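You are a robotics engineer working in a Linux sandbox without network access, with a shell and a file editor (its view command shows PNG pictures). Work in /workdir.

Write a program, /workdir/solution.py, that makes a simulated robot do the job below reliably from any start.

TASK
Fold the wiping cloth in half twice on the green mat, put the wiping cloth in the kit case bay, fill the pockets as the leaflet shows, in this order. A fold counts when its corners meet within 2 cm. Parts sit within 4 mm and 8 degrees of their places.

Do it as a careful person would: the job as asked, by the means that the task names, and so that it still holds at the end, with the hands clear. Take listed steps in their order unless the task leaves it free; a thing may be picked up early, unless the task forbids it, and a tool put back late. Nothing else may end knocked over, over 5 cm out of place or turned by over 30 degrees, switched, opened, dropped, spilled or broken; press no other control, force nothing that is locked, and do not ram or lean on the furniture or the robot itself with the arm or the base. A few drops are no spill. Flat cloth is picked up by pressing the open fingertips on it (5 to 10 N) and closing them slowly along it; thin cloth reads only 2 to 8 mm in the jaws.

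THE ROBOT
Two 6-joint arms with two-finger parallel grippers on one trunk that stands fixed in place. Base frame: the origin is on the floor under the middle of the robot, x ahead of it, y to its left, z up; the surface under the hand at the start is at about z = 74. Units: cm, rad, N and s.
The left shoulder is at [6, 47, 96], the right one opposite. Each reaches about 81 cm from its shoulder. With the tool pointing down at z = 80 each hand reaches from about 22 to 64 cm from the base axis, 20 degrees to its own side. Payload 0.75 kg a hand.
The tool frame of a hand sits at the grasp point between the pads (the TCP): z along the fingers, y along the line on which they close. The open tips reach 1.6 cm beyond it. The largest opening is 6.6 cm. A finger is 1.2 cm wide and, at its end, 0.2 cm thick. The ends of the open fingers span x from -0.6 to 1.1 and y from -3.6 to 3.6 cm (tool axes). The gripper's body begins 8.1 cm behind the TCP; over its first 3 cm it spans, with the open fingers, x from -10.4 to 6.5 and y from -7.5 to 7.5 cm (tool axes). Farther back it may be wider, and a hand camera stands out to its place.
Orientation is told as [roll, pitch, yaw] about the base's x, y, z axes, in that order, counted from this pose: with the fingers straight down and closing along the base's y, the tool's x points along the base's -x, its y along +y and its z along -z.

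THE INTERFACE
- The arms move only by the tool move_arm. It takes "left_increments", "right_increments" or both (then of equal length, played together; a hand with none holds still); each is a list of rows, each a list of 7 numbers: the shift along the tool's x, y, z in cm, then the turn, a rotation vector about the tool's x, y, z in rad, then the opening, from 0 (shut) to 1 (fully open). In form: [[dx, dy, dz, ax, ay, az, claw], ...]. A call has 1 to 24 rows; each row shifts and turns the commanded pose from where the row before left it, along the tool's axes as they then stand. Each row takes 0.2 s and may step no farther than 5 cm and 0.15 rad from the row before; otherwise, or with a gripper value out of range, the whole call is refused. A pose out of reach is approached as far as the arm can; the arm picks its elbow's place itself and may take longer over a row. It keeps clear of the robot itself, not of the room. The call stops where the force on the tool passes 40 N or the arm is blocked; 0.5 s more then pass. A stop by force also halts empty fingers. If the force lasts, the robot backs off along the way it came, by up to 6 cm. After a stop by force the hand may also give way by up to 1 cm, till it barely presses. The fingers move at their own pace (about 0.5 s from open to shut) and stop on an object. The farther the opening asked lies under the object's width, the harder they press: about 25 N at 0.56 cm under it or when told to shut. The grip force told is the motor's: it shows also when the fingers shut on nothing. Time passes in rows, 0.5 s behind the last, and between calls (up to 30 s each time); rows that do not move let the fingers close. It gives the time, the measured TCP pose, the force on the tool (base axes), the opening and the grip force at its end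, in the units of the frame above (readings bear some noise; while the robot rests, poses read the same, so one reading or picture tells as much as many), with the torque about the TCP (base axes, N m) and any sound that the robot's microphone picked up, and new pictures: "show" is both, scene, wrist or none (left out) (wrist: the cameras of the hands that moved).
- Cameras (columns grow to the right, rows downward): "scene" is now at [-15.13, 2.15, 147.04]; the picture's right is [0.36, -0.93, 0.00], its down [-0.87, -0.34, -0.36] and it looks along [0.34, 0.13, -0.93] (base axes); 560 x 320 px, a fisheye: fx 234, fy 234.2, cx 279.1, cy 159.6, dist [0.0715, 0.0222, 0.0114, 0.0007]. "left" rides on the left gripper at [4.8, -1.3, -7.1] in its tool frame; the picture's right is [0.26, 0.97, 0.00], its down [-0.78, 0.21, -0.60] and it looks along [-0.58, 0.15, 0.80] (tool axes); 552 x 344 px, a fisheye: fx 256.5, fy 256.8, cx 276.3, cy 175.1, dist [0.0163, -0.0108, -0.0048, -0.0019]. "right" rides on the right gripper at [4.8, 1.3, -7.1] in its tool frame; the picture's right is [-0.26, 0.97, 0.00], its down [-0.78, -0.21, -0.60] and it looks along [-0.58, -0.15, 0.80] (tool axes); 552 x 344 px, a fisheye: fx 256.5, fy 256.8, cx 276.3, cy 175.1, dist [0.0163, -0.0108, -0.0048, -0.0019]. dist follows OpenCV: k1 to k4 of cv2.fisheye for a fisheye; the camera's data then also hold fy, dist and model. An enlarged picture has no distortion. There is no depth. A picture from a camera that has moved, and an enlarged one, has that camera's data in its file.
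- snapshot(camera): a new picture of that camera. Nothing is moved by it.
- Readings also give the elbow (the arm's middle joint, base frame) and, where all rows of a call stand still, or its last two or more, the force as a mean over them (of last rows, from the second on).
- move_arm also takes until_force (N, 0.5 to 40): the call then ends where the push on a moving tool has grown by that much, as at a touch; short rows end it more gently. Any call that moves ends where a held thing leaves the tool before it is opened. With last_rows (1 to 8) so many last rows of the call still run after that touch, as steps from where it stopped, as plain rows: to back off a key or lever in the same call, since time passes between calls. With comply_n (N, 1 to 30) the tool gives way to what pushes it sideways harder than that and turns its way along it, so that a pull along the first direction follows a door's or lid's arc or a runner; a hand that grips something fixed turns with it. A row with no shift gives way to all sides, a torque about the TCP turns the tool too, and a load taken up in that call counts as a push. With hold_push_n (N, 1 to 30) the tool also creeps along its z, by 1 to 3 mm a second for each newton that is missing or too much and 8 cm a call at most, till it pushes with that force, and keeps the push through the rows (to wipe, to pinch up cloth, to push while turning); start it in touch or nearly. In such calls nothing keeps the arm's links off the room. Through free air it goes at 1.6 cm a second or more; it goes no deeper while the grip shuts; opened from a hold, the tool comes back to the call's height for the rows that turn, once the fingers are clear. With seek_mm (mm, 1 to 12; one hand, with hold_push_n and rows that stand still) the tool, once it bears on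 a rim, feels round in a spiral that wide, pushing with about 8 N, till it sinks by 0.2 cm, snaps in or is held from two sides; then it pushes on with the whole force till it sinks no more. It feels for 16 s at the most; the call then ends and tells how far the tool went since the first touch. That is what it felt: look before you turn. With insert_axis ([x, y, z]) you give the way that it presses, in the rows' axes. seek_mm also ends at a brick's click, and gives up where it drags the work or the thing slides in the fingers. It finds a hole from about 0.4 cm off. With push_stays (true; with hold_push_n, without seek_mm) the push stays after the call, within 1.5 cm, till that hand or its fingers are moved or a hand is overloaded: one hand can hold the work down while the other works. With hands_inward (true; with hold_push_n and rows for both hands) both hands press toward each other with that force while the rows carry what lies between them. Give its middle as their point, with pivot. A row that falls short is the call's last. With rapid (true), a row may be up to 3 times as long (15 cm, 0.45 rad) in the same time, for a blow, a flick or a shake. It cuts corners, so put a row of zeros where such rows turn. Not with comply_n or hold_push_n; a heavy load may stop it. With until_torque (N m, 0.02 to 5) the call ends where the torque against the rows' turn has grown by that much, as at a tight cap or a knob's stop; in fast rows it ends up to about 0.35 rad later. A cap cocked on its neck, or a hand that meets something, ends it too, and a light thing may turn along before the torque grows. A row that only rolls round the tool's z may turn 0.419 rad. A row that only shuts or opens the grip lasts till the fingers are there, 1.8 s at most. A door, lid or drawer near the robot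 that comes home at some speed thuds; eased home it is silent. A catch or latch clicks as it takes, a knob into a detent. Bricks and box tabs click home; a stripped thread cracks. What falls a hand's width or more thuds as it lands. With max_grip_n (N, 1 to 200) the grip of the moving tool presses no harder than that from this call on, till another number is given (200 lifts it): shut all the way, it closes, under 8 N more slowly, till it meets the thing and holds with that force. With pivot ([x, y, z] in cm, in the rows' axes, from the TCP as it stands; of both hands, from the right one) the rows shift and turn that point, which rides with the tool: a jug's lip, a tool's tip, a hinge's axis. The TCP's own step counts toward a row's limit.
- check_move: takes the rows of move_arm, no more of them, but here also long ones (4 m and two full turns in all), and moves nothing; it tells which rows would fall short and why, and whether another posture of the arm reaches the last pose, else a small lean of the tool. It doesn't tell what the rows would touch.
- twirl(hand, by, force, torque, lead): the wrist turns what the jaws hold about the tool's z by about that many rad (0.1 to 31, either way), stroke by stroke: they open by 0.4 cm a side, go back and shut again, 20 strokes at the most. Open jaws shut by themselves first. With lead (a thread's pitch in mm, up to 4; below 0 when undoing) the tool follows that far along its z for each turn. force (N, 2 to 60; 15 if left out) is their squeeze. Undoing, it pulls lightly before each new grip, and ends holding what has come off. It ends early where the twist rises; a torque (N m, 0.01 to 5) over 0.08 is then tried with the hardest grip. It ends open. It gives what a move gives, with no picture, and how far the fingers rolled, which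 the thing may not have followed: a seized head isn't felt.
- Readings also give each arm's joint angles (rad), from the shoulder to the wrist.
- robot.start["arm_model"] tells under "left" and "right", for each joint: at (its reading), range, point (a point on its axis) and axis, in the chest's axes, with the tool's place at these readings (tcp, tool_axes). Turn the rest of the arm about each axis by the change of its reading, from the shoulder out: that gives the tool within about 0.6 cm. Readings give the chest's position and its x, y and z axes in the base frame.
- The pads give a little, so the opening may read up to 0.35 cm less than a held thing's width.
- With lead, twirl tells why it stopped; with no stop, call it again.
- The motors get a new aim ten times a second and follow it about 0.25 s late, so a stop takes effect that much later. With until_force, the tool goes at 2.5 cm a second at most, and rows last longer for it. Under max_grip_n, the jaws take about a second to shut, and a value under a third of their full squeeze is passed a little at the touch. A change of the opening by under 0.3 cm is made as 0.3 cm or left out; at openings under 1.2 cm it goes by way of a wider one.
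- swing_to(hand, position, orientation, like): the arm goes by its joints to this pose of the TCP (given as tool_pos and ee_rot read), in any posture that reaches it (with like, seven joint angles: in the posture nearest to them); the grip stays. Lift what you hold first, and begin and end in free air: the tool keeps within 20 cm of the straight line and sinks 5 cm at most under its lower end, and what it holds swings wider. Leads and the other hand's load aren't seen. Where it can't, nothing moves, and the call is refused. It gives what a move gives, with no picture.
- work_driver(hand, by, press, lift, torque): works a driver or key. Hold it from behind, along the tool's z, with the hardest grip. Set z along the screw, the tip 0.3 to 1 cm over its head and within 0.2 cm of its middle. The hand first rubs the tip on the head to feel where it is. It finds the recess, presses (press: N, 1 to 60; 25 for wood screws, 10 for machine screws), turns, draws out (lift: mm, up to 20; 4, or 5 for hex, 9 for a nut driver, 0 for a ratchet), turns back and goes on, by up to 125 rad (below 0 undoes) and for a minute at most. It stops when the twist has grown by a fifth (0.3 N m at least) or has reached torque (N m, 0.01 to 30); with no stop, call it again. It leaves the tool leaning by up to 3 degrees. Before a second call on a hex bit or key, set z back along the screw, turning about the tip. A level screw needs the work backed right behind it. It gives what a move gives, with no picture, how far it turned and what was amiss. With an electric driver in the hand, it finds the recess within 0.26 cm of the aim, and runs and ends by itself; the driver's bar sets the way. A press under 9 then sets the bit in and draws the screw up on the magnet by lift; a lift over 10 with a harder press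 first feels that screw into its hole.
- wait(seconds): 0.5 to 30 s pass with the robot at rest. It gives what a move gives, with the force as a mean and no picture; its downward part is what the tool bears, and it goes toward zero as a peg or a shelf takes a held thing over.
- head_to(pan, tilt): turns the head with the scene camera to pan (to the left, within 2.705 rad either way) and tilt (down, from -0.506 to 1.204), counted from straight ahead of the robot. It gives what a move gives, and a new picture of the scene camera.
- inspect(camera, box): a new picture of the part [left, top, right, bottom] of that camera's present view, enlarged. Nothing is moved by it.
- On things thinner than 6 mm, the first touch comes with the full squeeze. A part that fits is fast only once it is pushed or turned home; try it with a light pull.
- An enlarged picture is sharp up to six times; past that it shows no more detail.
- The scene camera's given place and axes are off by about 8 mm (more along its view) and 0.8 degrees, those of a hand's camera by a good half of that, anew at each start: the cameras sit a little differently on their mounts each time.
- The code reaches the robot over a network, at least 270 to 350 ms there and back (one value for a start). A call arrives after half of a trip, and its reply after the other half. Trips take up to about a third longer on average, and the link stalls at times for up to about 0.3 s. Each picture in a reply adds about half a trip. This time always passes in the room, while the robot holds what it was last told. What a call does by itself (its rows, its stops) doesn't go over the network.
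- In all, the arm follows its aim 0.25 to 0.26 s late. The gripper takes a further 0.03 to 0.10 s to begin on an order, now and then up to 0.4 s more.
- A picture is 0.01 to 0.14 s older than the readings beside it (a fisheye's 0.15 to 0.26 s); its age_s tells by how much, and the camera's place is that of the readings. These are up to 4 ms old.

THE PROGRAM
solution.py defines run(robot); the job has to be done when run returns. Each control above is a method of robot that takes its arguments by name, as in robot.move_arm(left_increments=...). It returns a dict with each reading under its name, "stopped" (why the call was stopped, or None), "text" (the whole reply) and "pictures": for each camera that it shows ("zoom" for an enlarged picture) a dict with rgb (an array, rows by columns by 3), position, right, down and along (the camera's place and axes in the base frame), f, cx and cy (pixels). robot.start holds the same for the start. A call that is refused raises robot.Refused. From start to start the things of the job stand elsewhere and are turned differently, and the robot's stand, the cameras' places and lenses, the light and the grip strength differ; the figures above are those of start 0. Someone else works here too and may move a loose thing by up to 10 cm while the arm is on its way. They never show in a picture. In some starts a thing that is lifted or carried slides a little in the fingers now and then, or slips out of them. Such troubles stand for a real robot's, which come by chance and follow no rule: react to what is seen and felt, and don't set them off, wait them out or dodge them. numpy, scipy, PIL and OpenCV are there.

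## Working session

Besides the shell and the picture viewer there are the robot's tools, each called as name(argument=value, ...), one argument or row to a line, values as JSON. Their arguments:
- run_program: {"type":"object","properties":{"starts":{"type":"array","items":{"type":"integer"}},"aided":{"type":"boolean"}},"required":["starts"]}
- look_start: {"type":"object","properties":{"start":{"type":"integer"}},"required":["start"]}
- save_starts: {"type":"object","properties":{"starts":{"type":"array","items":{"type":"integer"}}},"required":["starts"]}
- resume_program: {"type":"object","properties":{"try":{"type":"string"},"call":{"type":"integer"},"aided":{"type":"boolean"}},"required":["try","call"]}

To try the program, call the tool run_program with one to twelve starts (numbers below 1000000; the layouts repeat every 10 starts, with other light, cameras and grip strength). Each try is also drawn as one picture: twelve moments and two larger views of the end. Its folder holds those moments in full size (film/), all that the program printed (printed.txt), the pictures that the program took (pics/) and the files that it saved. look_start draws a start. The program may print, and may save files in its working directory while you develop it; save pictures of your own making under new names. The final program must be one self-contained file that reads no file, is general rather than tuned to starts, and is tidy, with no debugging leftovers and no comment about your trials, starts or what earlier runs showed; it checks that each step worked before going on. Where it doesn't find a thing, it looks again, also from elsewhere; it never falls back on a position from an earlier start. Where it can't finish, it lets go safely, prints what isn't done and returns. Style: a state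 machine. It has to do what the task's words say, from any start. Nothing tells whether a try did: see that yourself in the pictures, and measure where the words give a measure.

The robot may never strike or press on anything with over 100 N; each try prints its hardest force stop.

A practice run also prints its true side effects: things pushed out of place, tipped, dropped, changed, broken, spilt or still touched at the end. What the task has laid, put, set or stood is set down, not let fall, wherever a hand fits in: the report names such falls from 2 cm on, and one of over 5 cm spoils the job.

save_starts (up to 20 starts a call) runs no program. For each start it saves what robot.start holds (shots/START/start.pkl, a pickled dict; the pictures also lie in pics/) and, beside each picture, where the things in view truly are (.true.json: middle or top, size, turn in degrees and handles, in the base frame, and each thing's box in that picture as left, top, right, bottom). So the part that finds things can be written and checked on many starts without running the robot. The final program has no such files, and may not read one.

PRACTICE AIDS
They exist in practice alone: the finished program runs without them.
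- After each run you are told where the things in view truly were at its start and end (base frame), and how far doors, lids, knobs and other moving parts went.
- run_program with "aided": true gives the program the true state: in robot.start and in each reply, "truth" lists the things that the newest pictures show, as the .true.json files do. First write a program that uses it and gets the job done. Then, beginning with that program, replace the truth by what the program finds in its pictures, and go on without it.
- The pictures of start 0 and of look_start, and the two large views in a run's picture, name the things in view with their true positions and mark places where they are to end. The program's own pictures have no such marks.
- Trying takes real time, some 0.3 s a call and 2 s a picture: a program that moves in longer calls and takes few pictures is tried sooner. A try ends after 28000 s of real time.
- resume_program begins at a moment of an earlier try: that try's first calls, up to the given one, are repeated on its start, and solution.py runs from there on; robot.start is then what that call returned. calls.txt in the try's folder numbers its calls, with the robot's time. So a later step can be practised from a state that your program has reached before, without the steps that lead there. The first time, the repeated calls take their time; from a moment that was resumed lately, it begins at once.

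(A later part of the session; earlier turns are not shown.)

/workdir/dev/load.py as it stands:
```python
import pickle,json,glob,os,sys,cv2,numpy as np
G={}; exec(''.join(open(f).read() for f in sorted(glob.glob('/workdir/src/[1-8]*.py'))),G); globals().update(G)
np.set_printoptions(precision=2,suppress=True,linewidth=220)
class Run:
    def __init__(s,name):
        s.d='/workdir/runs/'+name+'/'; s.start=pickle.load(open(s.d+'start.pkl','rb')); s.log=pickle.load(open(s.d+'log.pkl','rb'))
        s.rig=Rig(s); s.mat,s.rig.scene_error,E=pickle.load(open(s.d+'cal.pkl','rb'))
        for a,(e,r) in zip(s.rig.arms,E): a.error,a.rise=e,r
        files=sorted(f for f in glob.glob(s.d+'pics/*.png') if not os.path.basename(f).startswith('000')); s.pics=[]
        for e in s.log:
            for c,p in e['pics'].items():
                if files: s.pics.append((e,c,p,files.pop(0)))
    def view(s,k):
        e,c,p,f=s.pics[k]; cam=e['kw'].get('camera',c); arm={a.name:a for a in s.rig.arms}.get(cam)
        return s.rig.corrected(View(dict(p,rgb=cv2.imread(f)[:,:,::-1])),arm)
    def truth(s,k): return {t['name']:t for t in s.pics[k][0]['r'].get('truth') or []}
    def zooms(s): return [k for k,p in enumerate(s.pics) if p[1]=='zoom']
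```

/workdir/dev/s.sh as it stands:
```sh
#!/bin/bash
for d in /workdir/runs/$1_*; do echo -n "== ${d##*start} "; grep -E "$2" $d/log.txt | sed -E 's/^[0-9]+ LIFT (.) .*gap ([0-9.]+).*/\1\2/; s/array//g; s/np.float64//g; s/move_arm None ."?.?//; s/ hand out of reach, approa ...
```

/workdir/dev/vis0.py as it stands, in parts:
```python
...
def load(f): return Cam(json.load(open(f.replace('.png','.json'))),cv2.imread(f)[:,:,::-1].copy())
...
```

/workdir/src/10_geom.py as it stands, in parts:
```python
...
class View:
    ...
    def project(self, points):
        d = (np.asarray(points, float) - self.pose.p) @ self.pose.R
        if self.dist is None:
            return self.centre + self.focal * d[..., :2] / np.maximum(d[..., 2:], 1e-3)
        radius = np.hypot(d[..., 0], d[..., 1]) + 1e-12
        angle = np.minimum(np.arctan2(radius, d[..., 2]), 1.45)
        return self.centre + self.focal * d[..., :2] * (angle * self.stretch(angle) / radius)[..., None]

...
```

View /workdir/view/a.png

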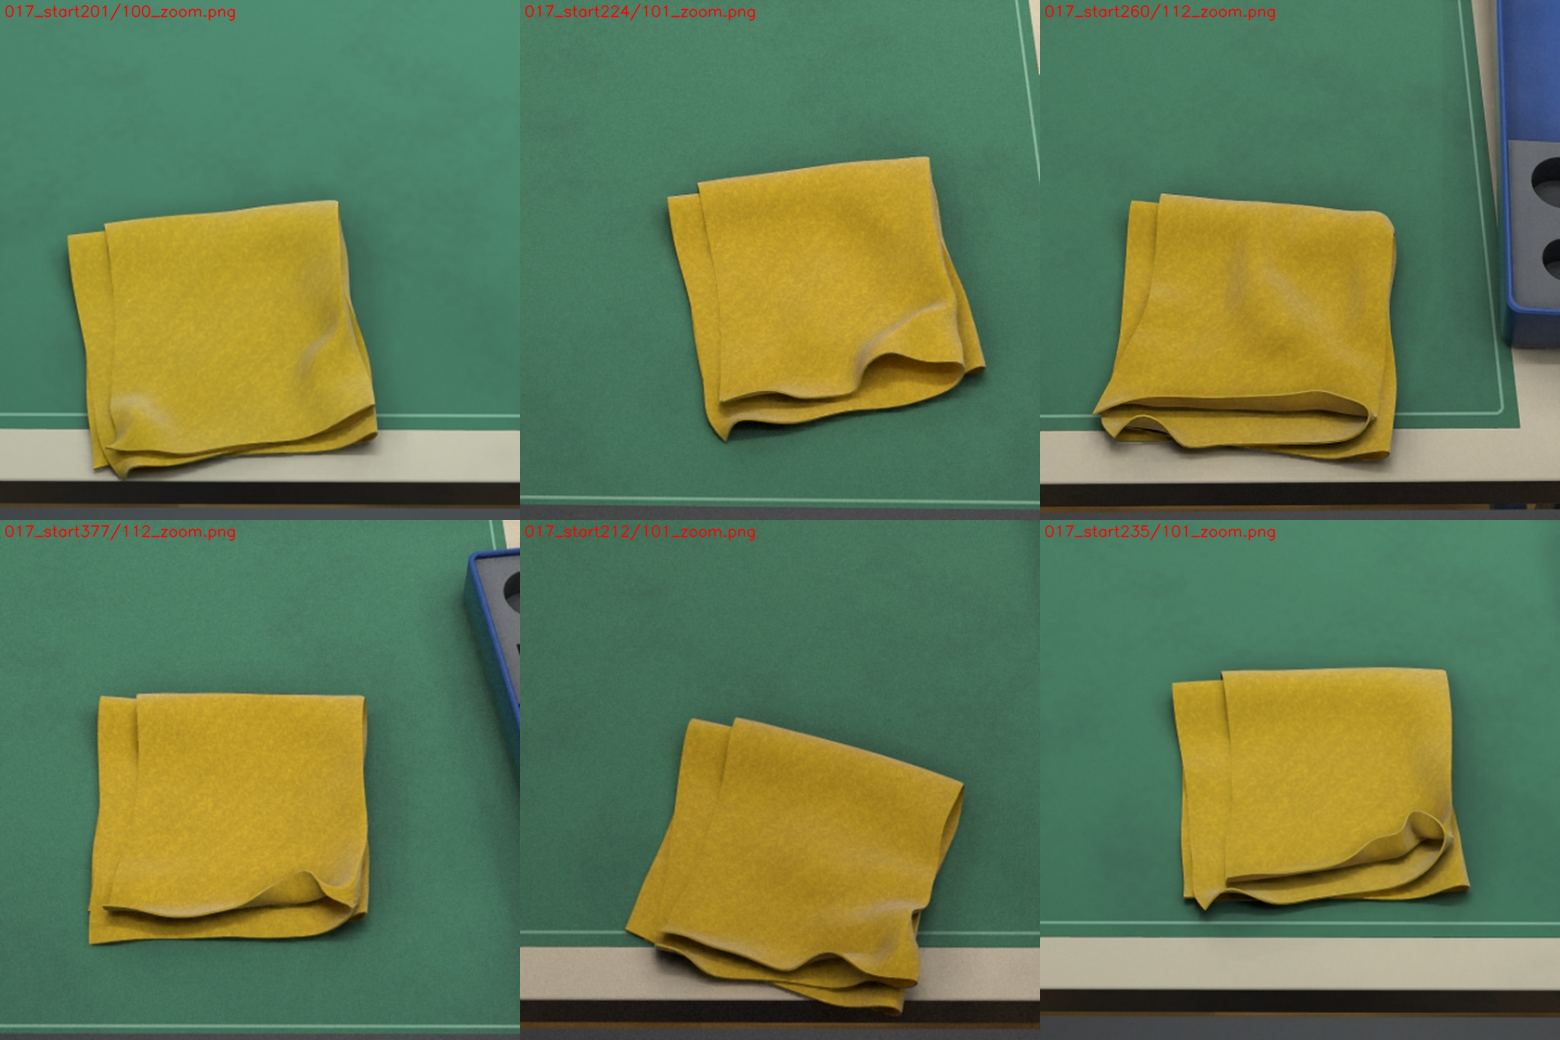

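```bash
cd /workdir; for r in 013 014 015 016 017; do for d in runs/${r}_*; do echo -n "${d##*/} "; grep -E '## [0-9]+ (fold1|turned|pat)' $d/log.txt | python3 -c "
import sys,re,numpy as np
for l in sys.stdin:
    m=re.search(r'## \d+ (\w+) (\[\[.*?\]\]) (\S+) (\S+)',l); C=np.array(eval(m.group(2))); print(m.group(1),C[:,2].tolist(),m.group(4),end=' | ')
print()"; done; done | head -50
```

```text
013_start501 fold1 [74.1, 74.2, 74.1, 74.1] 75.6 | 
013_start513 fold1 [74.3, 74.1, 74.1, 74.1] 75.6 | 
013_start522 fold1 [74.1, 74.2, 74.2, 74.1] 75.7 | 
013_start537 fold1 [74.3, 74.1, 74.2, 74.1] 75.9 | 
013_start546 fold1 [74.1, 74.1, 74.1, 74.1] 76.8 | 
013_start559 fold1 [74.1, 74.3, 74.2, 74.1] 76.3 | 
013_start560 fold1 [74.3, 74.3, 74.2, 74.1] 75.7 | 
013_start578 fold1 [74.1, 74.3, 74.2, 74.1] 76.5 | 
013_start901 
013_start904 
013_start905 
013_start915 
014_start600 fold1 [74.4, 74.3, 74.1, 74.1] 75.8 | 
014_start614 fold1 [75.2, 74.3, 74.2, 74.1] 75.8 | 
014_start625 fold1 [75.0, 74.5, 74.2, 74.1] 76.0 | 
014_start637 fold1 [74.4, 74.4, 74.1, 74.1] 75.9 | 
014_start704 fold1 [75.0, 74.5, 74.2, 74.1] 76.1 | 
014_start715 fold1 [74.8, 74.3, 74.2, 74.1] 75.8 | 
014_start723 
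014_start731 fold1 [74.3, 74.2, 74.1, 74.1] 75.8 | 
015_start800 fold1 [74.1, 74.1, 74.3, 74.3] 75.7 | 
015_start814 fold1 [74.1, 74.1, 74.1, 74.1] 76.6 | 
015_start825 fold1 [74.1, 74.1, 74.1, 74.3] 75.6 | 
015_start837 fold1 [74.1, 74.1, 74.1, 74.2] 75.6 | 
015_start904 fold1 [74.1, 74.1, 74.1, 74.1] 76.5 | 
015_start915 fold1 [74.1, 74.1, 74.1, 74.1] 76.0 | 
015_start923 fold1 [74.1, 74.1, 74.2, 74.3] 75.6 | 
015_start931 fold1 [74.1, 74.1, 74.2, 74.3] 75.6 | 
016_start0 fold1 [74.1, 74.1, 75.1, 75.7] 75.8 | turned [74.1, 74.1, 75.0, 75.7] 77.2 | turned [74.1, 74.1, 75.0, 75.7] 76.9 | 
016_start14 fold1 [74.1, 74.1, 75.1, 75.5] 75.9 | turned [74.1, 74.1, 75.0, 75.5] 76.3 | 
016_start25 fold1 [74.1, 74.1, 76.0, 74.5] 76.0 | turned [74.1, 74.1, 74.4, 74.5] 76.3 | turned [74.1, 74.1, 74.4, 74.6] 76.3 | 
016_start37 fold1 [74.1, 74.1, 74.1, 75.9] 75.9 | turned [74.1, 74.1, 74.1, 75.9] 76.3 | 
016_start44 fold1 [74.1, 74.1, 75.3, 75.8] 76.0 | turned [74.1, 74.1, 74.8, 75.8] 76.3 | 
016_start55 fold1 [74.1, 74.1, 75.5, 75.7] 75.8 | turned [74.1, 74.0, 74.6, 75.7] 76.7 | 
016_start63 fold1 [74.1, 74.1, 74.2, 75.6] 75.7 | turned [74.1, 74.1, 74.2, 75.6] 77.3 | 
016_start71 fold1 [74.1, 74.1, 75.8, 75.6] 76.0 | turned [74.1, 74.1, 74.9, 75.7] 76.8 | 
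017_start201 fold1 [74.1, 74.1, 75.1, 75.7] 75.7 | turned [74.1, 74.0, 74.6, 75.6] 77.1 | 
017_start212 fold1 [74.1, 74.1, 74.3, 75.8] 75.9 | turned [74.1, 74.0, 74.2, 75.7] 76.3 | 
017_start224 fold1 [74.1, 74.1, 75.2, 75.8] 76.0 | turned [74.1, 74.1, 74.8, 75.8] 75.9 | 
017_start235 fold1 [74.1, 74.1, 75.3, 75.5] 76.0 | turned [74.1, 73.5, 74.3, 75.5] 76.6 | 
017_start260 fold1 [74.1, 74.1, 75.4, 76.0] 76.0 | turned [74.1, 74.0, 74.8, 76.0] 77.2 | turned [74.1, 74.1, 74.9, 76.0] 76.3 | 
017_start343 fold1 [74.1, 74.1, 75.1, 97.1] 97.4 | turned [74.2, 74.1, 75.2, 75.1] 77.6 | turned [74.1, 74.1, 75.1, 75.2] 77.5 | 
017_start356 fold1 [74.1, 74.1, 75.6, 74.4] 76.1 | turned [74.1, 74.1, 75.0, 75.5] 76.7 | 
017_start377 fold1 [74.1, 74.1, 74.8, 75.7] 75.8 | turned [74.1, 74.1, 74.8, 75.6] 76.9 | turned [74.1, 74.1, 74.8, 75.7] 76.7 | 
```

```bash
cd /workdir; sed -n '/^def main/,$p' runs/014_start600/solution.py | cut -c1-220; dev/s.sh 014 'VAR|MISS|##.*fold1' 150 | cut -c1-330; cat dev/prim4.py | cut -c1-200; ls -la dev/e1[0-9].py
```

```text
def main(robot):
    rig=Rig(robot); mat=survey(rig); L,R=rig.arms; v=NO//10%10; alpha=.8
    op,lead=[(4.8,.3),(4.3,0),(4.3,.3),(4.8,0)][v%4]; note('VAR',op,lead)
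    rig.move({a:[a.upright([34,33*a.side,98],-1.57*a.side)] for a in rig.arms})
    C=cloth(rig,'start'); K={L:C[0],R:C[1]}; n=np.cross(unit(C[0]-C[1]),UP)
    Rs={a:rz(heading(n)-1.571*a.side)@TOOL_DOWN for a in K}
    d=toward(-alpha); c=at([max(41,mat[0]-4.3),min(mat[1]+1,6)],0)
    C=lay_fold(rig,K,n,Rs,c-d*8,d,.15,'1',lambda C:{L:C[3],R:C[2]},op,lead)
    if C is False: return
    e=(C[1]+C[2])/2; n=unit((C[0]+C[3])/2-e); d=np.cross(n,UP)
    e=e+n*min((C[1]-e)@n,(C[2]-e)@n)
    lo,hi=scan(rig,e+n*4,d,-4,22,w=44); l2,h2=scan(rig,e+d*(hi-2),n,-4,4,w=44); note('edges',lo,hi,l2)
    K={L:e+d*max((C[1]-e)@d,(C[2]-e)@d),R:e+d*hi+n*l2}
    Rs={L:rz(heading(d))@ry(.55)@TOOL_DOWN,R:rz(heading(d))@ry(-.15)@TOOL_DOWN}
    Rs={L:tilt(d,.55)@rz(heading(d))@TOOL_DOWN,R:tilt(-d,.15)@rz(heading(d))@TOOL_DOWN}
    def tg(C):
        p=(C[0]+C[3])/2; l,h=scan(rig,p+np.array([3,0,0]),toward(-1.571),-4,22,w=44); l2,h2=scan(rig,p+toward(-1.571)*(h-2),toward(0),-5,4,w=44)
        return {L:p,R:p+[l2,-h,0]}
    C=lay_fold(rig,K,n,Rs,np.array([max(27,mat[0]-19),max(0,mat[1]-8),0]),toward(0),.3,'2',tg,op+.3,lead*.5,1.5)
    if C is False: return
    bay=TRUTH['kit case bay']; B=np.array(bay['top']); k=B-TRUTH['kit case']['centre']; ax=unit(np.cross(UP,k*[1,1,0]))
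    t=NO//100%2; note('VAR3',t); p=C.mean(0); c=p+[8,-8,0]
    out=[toward(2.356),toward(-1.571)][t]
    if t==0: e=p+out*max((C-p)@out)-out*.3; full=22.6
    else: lo,hi=scan(rig,c,out,-12,12,z=74.6); e=c+out*hi; full=16
    yaw=wrap(heading(out)+1.571-.8,np.pi)+.8
    D=edge_pinch(rig,R,e,-out,yaw,5.5,8,.6 if t==0 else .9,margin=.8); H=full-D
    cand=[ax,-ax] if t else [rz(q)@ax for q in (.785,-.785,2.356,-2.356)]
    to=min(cand,key=lambda x:abs(wrap(yaw+wrap(heading(x)-heading(out))-.4))); dy=wrap(heading(to)-heading(out)); m=tip_of(R)
    def pose(p,h,t=1,lean=0): return tip_pose(R,at(p,74.8+h),rz(dy*t)@tilt(out,-lean)@rz(yaw)@TOOL_DOWN)
    end=B+to*(full/2+1-D); s=end-to*(H+2)
    rig.move({R:[pose(m,3,0,.3),pose(m-out*3,H*.7,0,.2),pose(m-out*5,H+8,0)]},step=1.5,still=2); state(rig,'LIFT',[R]); cloth(rig,'hang3',c,40)
    rig.move({R:[pose(m-out*5+(s-m+out*5)*t,H+8,t) for t in np.linspace(0,1,5)]},step=2.5,still=3)
    rig.move({R:[pose(s,H+1),pose(end-to*(H-2),H-2.5,1,.1),pose(end-to*H/2,H/2,1,.3),pose(end-to*2,2.7,1,.4),pose(end,1.3,1,.4)]},step=1.2,still=1); state(rig,'laid',[R]); cloth(rig,'laid3',B,36)
    rig.play({R:[(to*g/2,np.zeros(3),o) for g,o in ((1.4,1.4),(1,2.4),(0,2.4))]})
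    rig.move({R:[pose(end+to*2,3,1,.4),pose(end+to*3,10,1,.4)]},step=1.2)
    rig.move({R:[R.upright([25,-55,102],0)]}); cloth(rig,'bay',B,36)
== 600 VAR 4.8 0.3|## 44 fold1 [[48.6, 22.0, 74.4], [27.7, -1.2, 74.3], [25.2, 0.4, 74.1], [48.3, 23.1, 74.1]] 0.54 75.8 [ 1.2 3. 31.2 31.8 31.9 32.4]|MISS1 [[1.6, 15.6], [2.3, -15.6], [-0.6, -16.2], [0.6, 16.2]]|MISS2 [[-4.3, 3.4], [-0.3, 7.7], [1.8, 8.4], [-5.6, 2.1]]|VAR3 0|
== 614 VAR 4.3 0|## 44 fold1 [[46.0, 21.5, 75.2], [23.9, 0.1, 74.3], [21.2, 2.0, 74.2], [46.2, 22.3, 74.1]] 0.55 75.8 [ 1.4 3.3 30.8 31.5 31.6 32.2]|MISS1 [[1.6, 15.3], [1.8, -15.5], [-1.4, -16.1], [1.1, 16.0]]|
== 625 VAR 4.3 0.3|## 44 fold1 [[50.0, 17.4, 75.0], [26.3, -2.7, 74.5], [24.2, -0.5, 74.2], [50.7, 18.1, 74.1]] 0.54 76.0 [ 1.3 3.1 31.1 31.4 32.1 32.4]|MISS1 [[1.1, 15.1], [1.7, -16.0], [-1.3, -16.2], [1.0, 16.1]]|MISS2 [[-5.9, 7.3], [-0.8, 7.3], [-0.2, 8.6], [-3.3, 2.6]]|VAR3 0|
== 637 VAR 4.8 0|## 44 fold1 [[47.1, 22.8, 74.4], [24.7, 0.7, 74.4], [22.9, 1.9, 74.1], [45.2, 24.6, 74.1]] 0.53 75.9 [ 2.2 2.6 31.5 31.5 31.8 32. ]|MISS1 [[2.7, 16.1], [1.9, -15.4], [-0.2, -15.8], [0.1, 16.1]]|
== 704 VAR 4.8 0.3|## 44 fold1 [[48.4, 19.5, 75.0], [22.5, 1.4, 74.5], [19.6, 5.1, 74.2], [48.2, 19.3, 74.1]] 0.54 76.1 [ 0.9 4.7 31.3 31.6 31.9 32.2]|MISS1 [[2.5, 15.7], [1.9, -15.8], [-2.8, -16.0], [2.6, 15.5]]|
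== 715 VAR 4.3 0|## 44 fold1 [[49.4, 16.7, 74.8], [27.0, -3.7, 74.3], [24.3, -1.9, 74.2], [50.1, 17.7, 74.1]] 0.55 75.8 [ 1.4 3.2 30.3 31.2 31.5 32.4]|MISS1 [[1.4, 14.9], [1.7, -15.4], [-1.4, -16.2], [1.1, 16.1]]|MISS2 [[-2.8, 7.9], [-1.7, 5.3], [-1.3, 9.1], [-2.8, 4.8]]|VAR3 1|
== 723 VAR 4.3 0.3|
== 731 VAR 4.8 0|## 44 fold1 [[51.0, 17.9, 74.3], [27.5, -2.8, 74.2], [25.1, -0.7, 74.1], [50.5, 19.3, 74.1]] 0.55 75.8 [ 1.5 3.2 31.3 31.9 31.9 32.3]|MISS1 [[2.0, 15.6], [2.6, -15.7], [-0.6, -16.2], [0.6, 16.1]]|MISS2 [[-5.8, 7.0], [0.1, 7.7], [0.1, 9.3], [-4.2, 5.1]]|VAR3 1|
def spread(C): D=norm(C[:,None]-C[None]); return 'pairs %s diag %s'%(np.array([D[0,3],D[1,2],D[0,1],D[2,3]]).round(1),np.array([D[0,2],D[1,3]]).round(1))
def carry(rig,e,out,c,angle,op=5.5,over=1.5,lean=.4,hrel=1.3):
    "e: edge point, out: outward direction there, c: packet middle; angle: of the pull to the bay's long axis"
    R=rig.right; bay=TRUTH['kit case bay']; B=np.array(bay['top']); k=B-TRUTH['kit case']['centre']; ax=unit(np.cross(UP,k*[1,1,0]))
    yaw=wrap(heading(out)+1.571-.8,np.pi)+.8
    Q=flat(R,at(e+out*1.5,76),yaw).R
    edge_pinch2(rig,{R:(e,-out,Q)},op,8,.7); m=tip_of(R); arm=norm((m-c)[:2]); H=arm+(8 if angle==0 else 11.3)
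    opts=[rz(s*angle)@ax*t for s in (1,-1) for t in (1,-1)]
    to=min(opts,key=lambda x:abs(wrap(yaw+wrap(heading(x)-heading(out))+1.2)) ); dy=wrap(heading(to)-heading(out)); note('yaw',yaw,dy,to)
    def pose(p,h,t=1,lean=0): return tip_pose(R,at(p,74.8+h),rz(dy*t)@tilt(out,-lean)@(Q if t==0 else rz(yaw)@TOOL_DOWN))
    end=B+rz(dy)@(m-c)*[1,1,0]+ax*np.sign(ax@to)*1.5; s=end-to*(H+over)
    rig.move({R:[pose(m,3,0,.15),pose(m-out*2,H*.7,0,.1),pose(m-out*4,H+7,0)]},step=1.5,still=2); state(rig,'LIFT',[R]); cloth(rig,'hang3',c,40)
    rig.move({R:[pose(m-out*4+(s-m+out*4)*t,H+7,t) for t in np.linspace(0,1,7)]},step=2.5,still=3)
    rig.move({R:[pose(s,H+1),pose(end-to*(H-2),H-2.5,1,.1),pose(end-to*H/2,H/2,1,lean*.7)]},step=1.2); cloth(rig,'half3',B,36)
    rig.move({R:[pose(end-to*2,hrel+1.4,1,lean),pose(end,hrel,1,lean)]},step=1.2,still=1); state(rig,'laid',[R]); cloth(rig,'laid3',B,36)
    rig.play({R:[(to*g/2,np.zeros(3),o) for g,o in ((1.4,1.4),(1.6,3),(0,3))]})
    rig.move({R:[pose(end+to*2,3,1,lean),pose(end+to*3,10,1,lean)]},step=1.2)
    rig.move({R:[R.upright([25,-55,102],0)]}); C=cloth(rig,'bay',B,36); note('MISS3',spread(C),TRUTH['wiping cloth']['lies_open'],TRUTH['wiping cloth']['top_z'])
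-rw-r--r-- 1 agent agent 4803 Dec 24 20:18 dev/e10.py
-rw-r--r-- 1 agent agent 5634 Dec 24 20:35 dev/e11.py
-rw-r--r-- 1 agent agent 2588 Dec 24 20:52 dev/e12.py
-rw-r--r-- 1 agent agent 1879 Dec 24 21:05 dev/e13.py
-rw-r--r-- 1 agent agent 2185 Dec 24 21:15 dev/e14.py
-rw-r--r-- 1 agent agent  276 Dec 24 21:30 dev/e15.py
-rw-r--r-- 1 agent agent 1032 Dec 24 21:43 dev/e16.py
-rw-r--r-- 1 agent agent 1236 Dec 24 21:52 dev/e17.py
-rw-r--r-- 1 agent agent 1482 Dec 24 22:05 dev/e18.py
-rw-r--r-- 1 agent agent 1763 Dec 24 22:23 dev/e19.py
```

```bash
cd /workdir; python3 - <<'E'
exec(open('dev/load.py').read())
ims=[]
for n in ('017_start201','017_start224','017_start377','017_start212'):
    r=Run(n); ks=[k for k in r.zooms() if r.pics[k][0]['n']==50]
    v=r.view(ks[0]); C=np.array(r.truth(ks[0])['wiping cloth']['own_corners'])
    row=[]
    for i in (3,2):
        p=v.project(C[i]).astype(int); im=v.rgb[:,:,::-1].astype(np.uint8); im=cv2.copyMakeBorder(im,100,100,100,100,0)
        c=im[p[1]+100-90:p[1]+100+30,p[0]+100-(30 if i==3 else 110):p[0]+100+(110 if i==3 else 30)]
        row.append(cv2.resize(cv2.convertScaleAbs(c,alpha=1.6,beta=-60),None,fx=2.8,fy=2.8,interpolation=cv2.INTER_CUBIC))
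    ims.append(np.vstack(row))
cv2.imwrite('view/a.png',np.hstack(ims))
E
```

```text
(no output)
```

View /workdir/view/a.png

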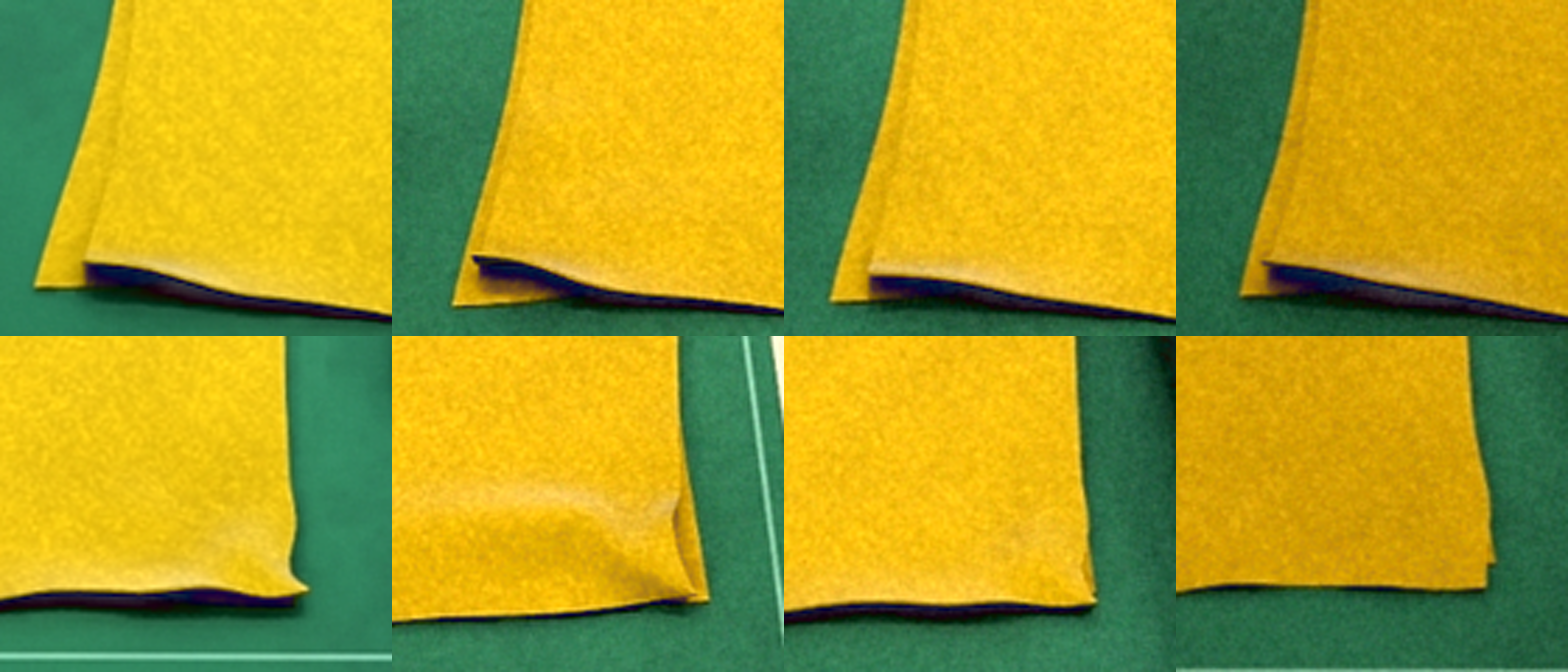

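```bash
cd /workdir; for r in 020 021 022 023; do echo RUN $r; dev/s.sh $r 'VAR|MISS1|LIFT|HANG2|MISS2' 110 | sed -E 's/MISS1[^|]*\|(.*MISS1)/\1/' | cut -c1-330; done
```

```text
RUN 020
== 405 VAR 6.6 15 0 -1|l0.16|r0.22|MISS1 [ 0.3 -0.9] [ 0.2 -0.8]|r0.18|HANG2 pairs [ 4.7 14.9 14.5 3.9] diag [ 8.5 14.7]|MISS2 [[0.2, 6.1], [-4.7, -11.0], [2.4, 0.8], [2.1, 4.2]] pairs [ 2.9 13.8 17.8 3.7] diag [ 5.7 16.8]|
== 414 VAR 5.2 15 0 -1|l0.24|r0.17|MISS1 [ 0.1 -1.1] [ 0.4 -1. ]|r0.17|HANG2 pairs [20.3 10.1 18.9 2. ] diag [18.3 10.7]|MISS2 [[-9.2, 9.4], [2.1, -7.4], [2.6, -0.4], [4.6, -1.7]] pairs [17.7 7. 20.2 2.4] diag [15.3 6.2]|
== 420 VAR 6.6 24 0 -1|l0.22|r0.19|MISS1 [ 0.2 -0.7] [ 0.7 -0.4]|r0.96|HANG2 pairs [14.4 11.1 6.9 2.1] diag [12.9 12.7]|MISS2 [[-1.5, -5.3], [4.6, -1.4], [-1.6, 3.7], [-1.4, 2.9]] pairs [8.7 8. 7.2 3.1] diag [9. 8.]|
== 437 VAR 5.2 24 0 -1|l0.3|r0.28|MISS1 [ 0.2 -0.8] [ 0.2 -0.8]|r0.0|
== 501 VAR 6.6 15 1 -1|l0.2|r0.24|MISS1 [ 1.7 -2.1] [ 0.2 -2.1]|r0.24|HANG2 pairs [14.7 14.1 16.1 2.8] diag [15.3 11.4]|MISS2 [[-9.5, 8.0], [-0.8, -9.2], [4.5, 2.5], [5.9, -1.1]] pairs [17.9 12.8 19.3 3.9] diag [15. 10.5]|
== 513 VAR 5.2 15 1 -1|l0.24|r0.24|MISS1 [ 0.1 -0.7] [ 0.4 -0.8]|r0.88|HANG2 pairs [ 9.6 13.8 15.7 4.1] diag [ 6.7 17. ]|MISS2 [[-0.6, 6.6], [-2.1, -9.1], [-1.9, 2.1], [4.7, 0.3]] pairs [ 8.2 11.2 15.8 6.9] diag [ 4.7 11.6]|
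== 526 VAR 6.6 24 1 -1|l0.28|r0.25|MISS1 [ 0.4 -0.8] [ 0.5 -0.5]|r0.0|
== 532 VAR 5.2 24 1 -1|l0.29|r0.28|MISS1 [ 0. -0.5] [ 0.2 -0.5]|r0.18|HANG2 pairs [ 4.3 19.4 18.8 3.8] diag [ 7. 16.8]|MISS2 [[1.4, 7.9], [-5.0, -10.0], [4.7, -0.0], [-1.1, 2.2]] pairs [ 7.8 14. 19. 7.1] diag [ 8.7 13.6]|
RUN 021
== 605 VAR 1.0 12 0|l0.0|r0.21|
== 611 VAR 2.0 12 0|l0.23|r0.22|MISS1 [-0.9 -0.3] [-1.2 0.3]|r0.33|l0.39|HANG2 pairs [2.3 1.3 1.5 3.3] diag [2.8 2.7]|MISS2 [[1.5, -0.1], [-0.2, 0.7], [-0.9, -0.7], [-0.4, -0.1]] pairs [2. 1.6 1.9 0.9] diag [2.5 0.9]|
== 620 VAR 1.0 20 0|l0.26|r0.26|MISS1 [-0.7 -0.2] [-0.8 -0.5]|r0.0|l0.17|
== 637 VAR 2.0 20 0|l0.22|r0.2|MISS1 [-0.7 -0.2] [-1.3 0. ]|r0.25|l0.28|HANG2 pairs [2.5 1.6 1. 3.5] diag [2.4 2.4]|MISS2 [[1.6, -0.2], [0.4, 1.2], [-1.2, -0.4], [-0.8, -0.8]] pairs [2.5 2.3 1.9 0.6] diag [2.9 2.3]|
== 644 VAR 1.0 12 1|l0.27|r0.27|MISS1 [-0.5 0. ] [-0.9 -0.5]|r0.59|l0.35|HANG2 pairs [11.6 9.6 1.9 2.5] diag [ 9.5 11.5]|MISS2 [[4.4, 3.2], [1.7, 6.5], [-3.9, -3.9], [-2.2, -5.7]] pairs [11.1 11.8 4.3 2.5] diag [10.9 12.8]|
== 653 VAR 2.0 12 1|l0.23|r0.21|MISS1 [-2.2 -0.3] [-3.9 -1.1]|r0.47|l0.3|HANG2 pairs [4.6 2.7 2. 9.1] diag [4.6 6.4]|MISS2 [[0.1, -0.6], [1.3, 1.2], [2.0, 0.5], [-3.4, -1.3]] pairs [3.6 1.6 2.3 5.7] diag [2.2 5.4]|
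== 666 VAR 1.0 20 1|l0.25|r0.25|MISS1 [-0.9 -0.5] [-1.3 -0.5]|r0.4|l0.9|HANG2 pairs [2.6 2.5 4. 5.9] diag [3.8 6.2]|MISS2 [[-0.3, -1.5], [2.2, 2.7], [0.4, 0.0], [-2.2, -1.4]] pairs [1.9 3.2 4.9 3. ] diag [1.7 6. ]|
== 672 VAR 2.0 20 1|l0.22|r0.2|MISS1 [-0.3 -0.2] [-0.9 0.1]|r0.48|l0.36|HANG2 pairs [1.9 1.2 4. 3.7] diag [4.1 3.2]|MISS2 [[3.3, 0.4], [-2.6, -0.0], [-2.4, -0.6], [1.8, 0.3]] pairs [1.5 0.7 5.9 4.3] diag [5.8 4.4]|
== 708 VAR 1.0 12 0|l0.23|r0.19|MISS1 [-1.2 -0.1] [-1.8 1.2]|r1.03|l0.38|HANG2 pairs [10.1 7.7 3.6 2.6] diag [8.7 9.7]|MISS2 [[5.8, 3.0], [-2.8, 5.7], [-2.6, -3.2], [-0.4, -5.4]] pairs [10.4 8.9 9. 3.1] diag [10.4 11.4]|
== 749 VAR 1.0 12 1|l0.22|r0.22|MISS1 [-0.9 -0.5] [-1.8 -1.2]|r0.29|l0.29|HANG2 pairs [8.9 5.2 2.4 7.8] diag [ 3.7 11.1]|MISS2 [[1.9, 2.8], [1.6, 3.2], [0.6, -1.8], [-4.1, -4.2]] pairs [9.2 5.1 0.5 5.3] diag [4.8 9.3]|
RUN 022
== 801 VAR A 0|l0.29|r0.21|MISS1 [-0.4 -0.3] [-0.3 0. ]|r0.13|l0.29|HANG2 pairs [17.8 7.4 10.3 10. ] diag [14.9 15.6]|MISS2 [[6.8, 3.8], [-5.9, 3.8], [-0.7, -1.2], [-0.1, -6.3]] pairs [12.2 7.2 12.7 5.1] diag [ 9. 11.6]|r0.23|
== 812 VAR B 0|l0.28|r0.23|MISS1 [-0.4 -0.2] [-0.6 0.3]|r0.23|l0.21|HANG2 pairs [23.3 20. 10.6 4. ] diag [25.8 19. ]|MISS2 [[4.9, 14.3], [-2.4, 5.5], [-3.6, -11.1], [1.0, -8.6]] pairs [23.2 16.6 11.4 5.2] diag [26.8 14.5]|r0.35|
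== 823 VAR C 0|l0.28|r0.22|MISS1 [-1.7 -0.2] [-1.8 0. ]|r0.12|l0.19|HANG2 pairs [15.6 6.2 9.9 15.7] diag [14.9 16.5]|MISS2 [[7.4, 6.1], [0.0, 1.8], [-8.5, -1.2], [1.1, -6.7]] pairs [14.3 9. 8.6 11.1] diag [17.5 8.6]|r0.22|
== 834 VAR F 0|l0.26|r0.26|MISS1 [-0.9 -0.2] [-1.3 0. ]|r0.23|l0.26|HANG2 pairs [6. 5.8 7.5 2.3] diag [7.6 6.2]|MISS2 [[3.7, 1.4], [-1.2, 3.4], [-2.0, -3.0], [-0.3, -2.0]] pairs [5.3 6.8 5.7 2. ] diag [7.2 5.9]|r0.4|
== 847 VAR A 1|l0.23|r0.23|MISS1 [-0.7 -0.2] [-1. -0.4]|r0.21|l0.23|HANG2 pairs [19.6 15.1 4. 7.2] diag [17.1 19.1]|MISS2 [[-0.7, 9.1], [-2.8, 7.0], [1.2, -9.0], [2.4, -7.2]] pairs [16.6 16.5 3. 2.2] diag [18.2 15.1]|r0.0|
== 858 VAR B 1|l0.23|r0.19|MISS1 [-1. -0.1] [-1.1 -0.2]|r0.34|l0.23|HANG2 pairs [22.6 12.7 9.3 5.2] diag [19.9 16.9]|MISS2 [[4.3, 14.4], [-3.6, 3.7], [-0.8, -8.8], [0.1, -9.3]] pairs [24.1 12.8 13.3 1. ] diag [23.8 13.5]|r0.34|
== 869 VAR C 1|l0.31|r0.28|MISS1 [-1.9 -1.7] [-2.5 -0.9]|r0.15|l0.19|HANG2 pairs [12.2 11. 6.5 3.4] diag [11.3 13.4]|MISS2 [[6.6, 0.3], [-6.0, 10.8], [-3.4, -3.4], [2.7, -7.7]] pairs [ 8.9 14.4 16.4 7.5] diag [10.7 20.4]|r0.19|
== 870 VAR F 1|l0.21|r0.21|MISS1 [-0.7 -0.5] [-0.2 -0.7]|r0.35|l0.3|HANG2 pairs [4.7 0.4 4.1 5.4] diag [4.3 5.1]|MISS2 [[4.5, -2.0], [-2.3, 0.8], [-4.0, 0.4], [1.8, 0.8]] pairs [3.9 1.7 7.3 5.8] diag [8.8 4.1]|r0.37|
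== 885 VAR A 0|l0.22|r0.22|MISS1 [-0.7 -0.5] [-1.4 0.4]|r0.18|l0.16|HANG2 pairs [17.7 18. 9.3 4.4] diag [20.3 17.4]|MISS2 [[6.7, 8.5], [-4.7, 6.9], [-3.9, -9.2], [1.8, -6.1]] pairs [15.4 16.1 11.5 6.5] diag [20.6 14.5]|r0.0|
== 896 VAR B 0|l0.2|r0.2|MISS1 [-0.8 -0.4] [-1.3 -0.9]|r0.27|l0.23|HANG2 pairs [4.2 4.1 7.6 8.3] diag [11.1 4.5]|MISS2 [[4.5, 3.4], [-2.3, -1.8], [-3.9, -3.8], [1.6, 2.3]] pairs [3.1 2.5 8.6 8.1] diag [11. 5.7]|r0.23|
== 921 VAR C 0|l0.29|r0.21|MISS1 [-0.7 -0.2] [-0.7 0.1]|r0.0|l0.21|
== 972 VAR F 1|l0.21|r0.21|MISS1 [-0.2 -0.3] [-0.4 0.1]|r0.35|l0.17|HANG2 pairs [1.4 2.4 0.8 2.7] diag [3. 0.8]|MISS2 [[1.0, -0.4], [0.2, 0.2], [-0.7, 0.4], [-0.4, -0.0]] pairs [1.5 0.9 1. 0.7] diag [1.9 0.7]|r0.42|
RUN 023
== 301 VAR 1.5 4.6|l0.3|r0.22|MISS1 [3.8 0.4] [ 0.6 -0.4]|r0.0|l0.0|
== 309 VAR 1.5 4.6|l0.29|r0.0|
== 310 VAR 2.5 4.6|l0.26|r0.26|MISS1 [ 3.7 -0.7] [ 0.3 -0.4]|r0.0|l0.0|
== 312 VAR 2.5 4.6|l0.23|r0.23|MISS1 [ 0.8 -0.3] [ 0.5 -0.2]|r0.0|l0.0|
== 323 VAR 3.3 4.6|l0.24|r0.24|MISS1 [2.4 3.8] [0.8 0. ]|r0.22|l0.44|HANG2 pairs [7.4 2.1 5.1 3.6] diag [6.1 4.9]|MISS2 [[-0.0, -2.8], [-1.3, -1.1], [-0.0, -0.2], [1.4, 4.1]] pairs [7. 1.7 2.4 4.8] diag [3.1 5.9]|r0.33|
== 325 VAR 3.3 4.6|l0.27|r0.24|MISS1 [0.6 0.9] [0.3 0.2]|r0.27|l0.37|HANG2 pairs [8.3 7.4 2.8 7.4] diag [ 6.1 11.1]|MISS2 [[-0.4, -3.8], [0.2, -4.4], [4.2, 5.8], [-3.9, 2.4]] pairs [ 7.2 10.9 0.8 8.7] diag [10.6 7.9]|r0.34|
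== 334 VAR 1.5 6|l0.27|r0.22|MISS1 [-0.8 1.9] [-1.1 -4.1]|r0.81|l0.19|HANG2 pairs [16.8 13.4 1.8 7.9] diag [13.4 17.6]|MISS2 [[0.4, -7.9], [3.1, -6.6], [2.2, 7.2], [-5.6, 7.2]] pairs [16.2 13.8 3. 7.9] diag [15.2 16.3]|r0.24|
== 336 VAR 1.5 6|l0.29|r0.25|MISS1 [ 3.7 -0.3] [ 0.6 -0.7]|r0.0|l0.0|
== 341 VAR 2.5 6|l0.28|r0.22|MISS1 [0.7 0.7] [0.6 0.4]|r0.4|l0.32|HANG2 pairs [1.4 1.9 1.7 1.8] diag [1.6 2.4]|MISS2 [[-1.7, -0.9], [-0.2, -0.5], [1.3, 0.0], [0.6, 1.4]] pairs [3.3 1.6 1.6 1.6] diag [3.1 2.1]|r0.3|
== 347 VAR 2.5 6|l0.24|r0.24|MISS1 [ 4.1 -0.2] [ 0.6 -0.8]|r0.0|l0.0|
== 352 VAR 3.3 6|l0.24|r0.28|MISS1 [0.7 0.4] [0.7 0.4]|r0.38|l0.35|HANG2 pairs [2.4 2.2 4. 3.3] diag [5.5 1.7]|MISS2 [[-2.0, -2.3], [1.1, 0.6], [2.2, 2.3], [-1.2, -0.5]] pairs [2. 2. 4.2 4.4] diag [6.2 2.5]|r0.28|
== 358 VAR 3.3 6|l0.21|r0.18|MISS1 [1.2 0.7] [0.9 0.6]|r0.36|l0.4|HANG2 pairs [2.9 2.5 3.8 4. ] diag [5.8 2.1]|MISS2 [[-3.2, -2.8], [1.3, 0.9], [2.9, 2.1], [-0.9, -0.1]] pairs [3.5 2. 5.8 4.4] diag [7.8 2.4]|r0.36|
```

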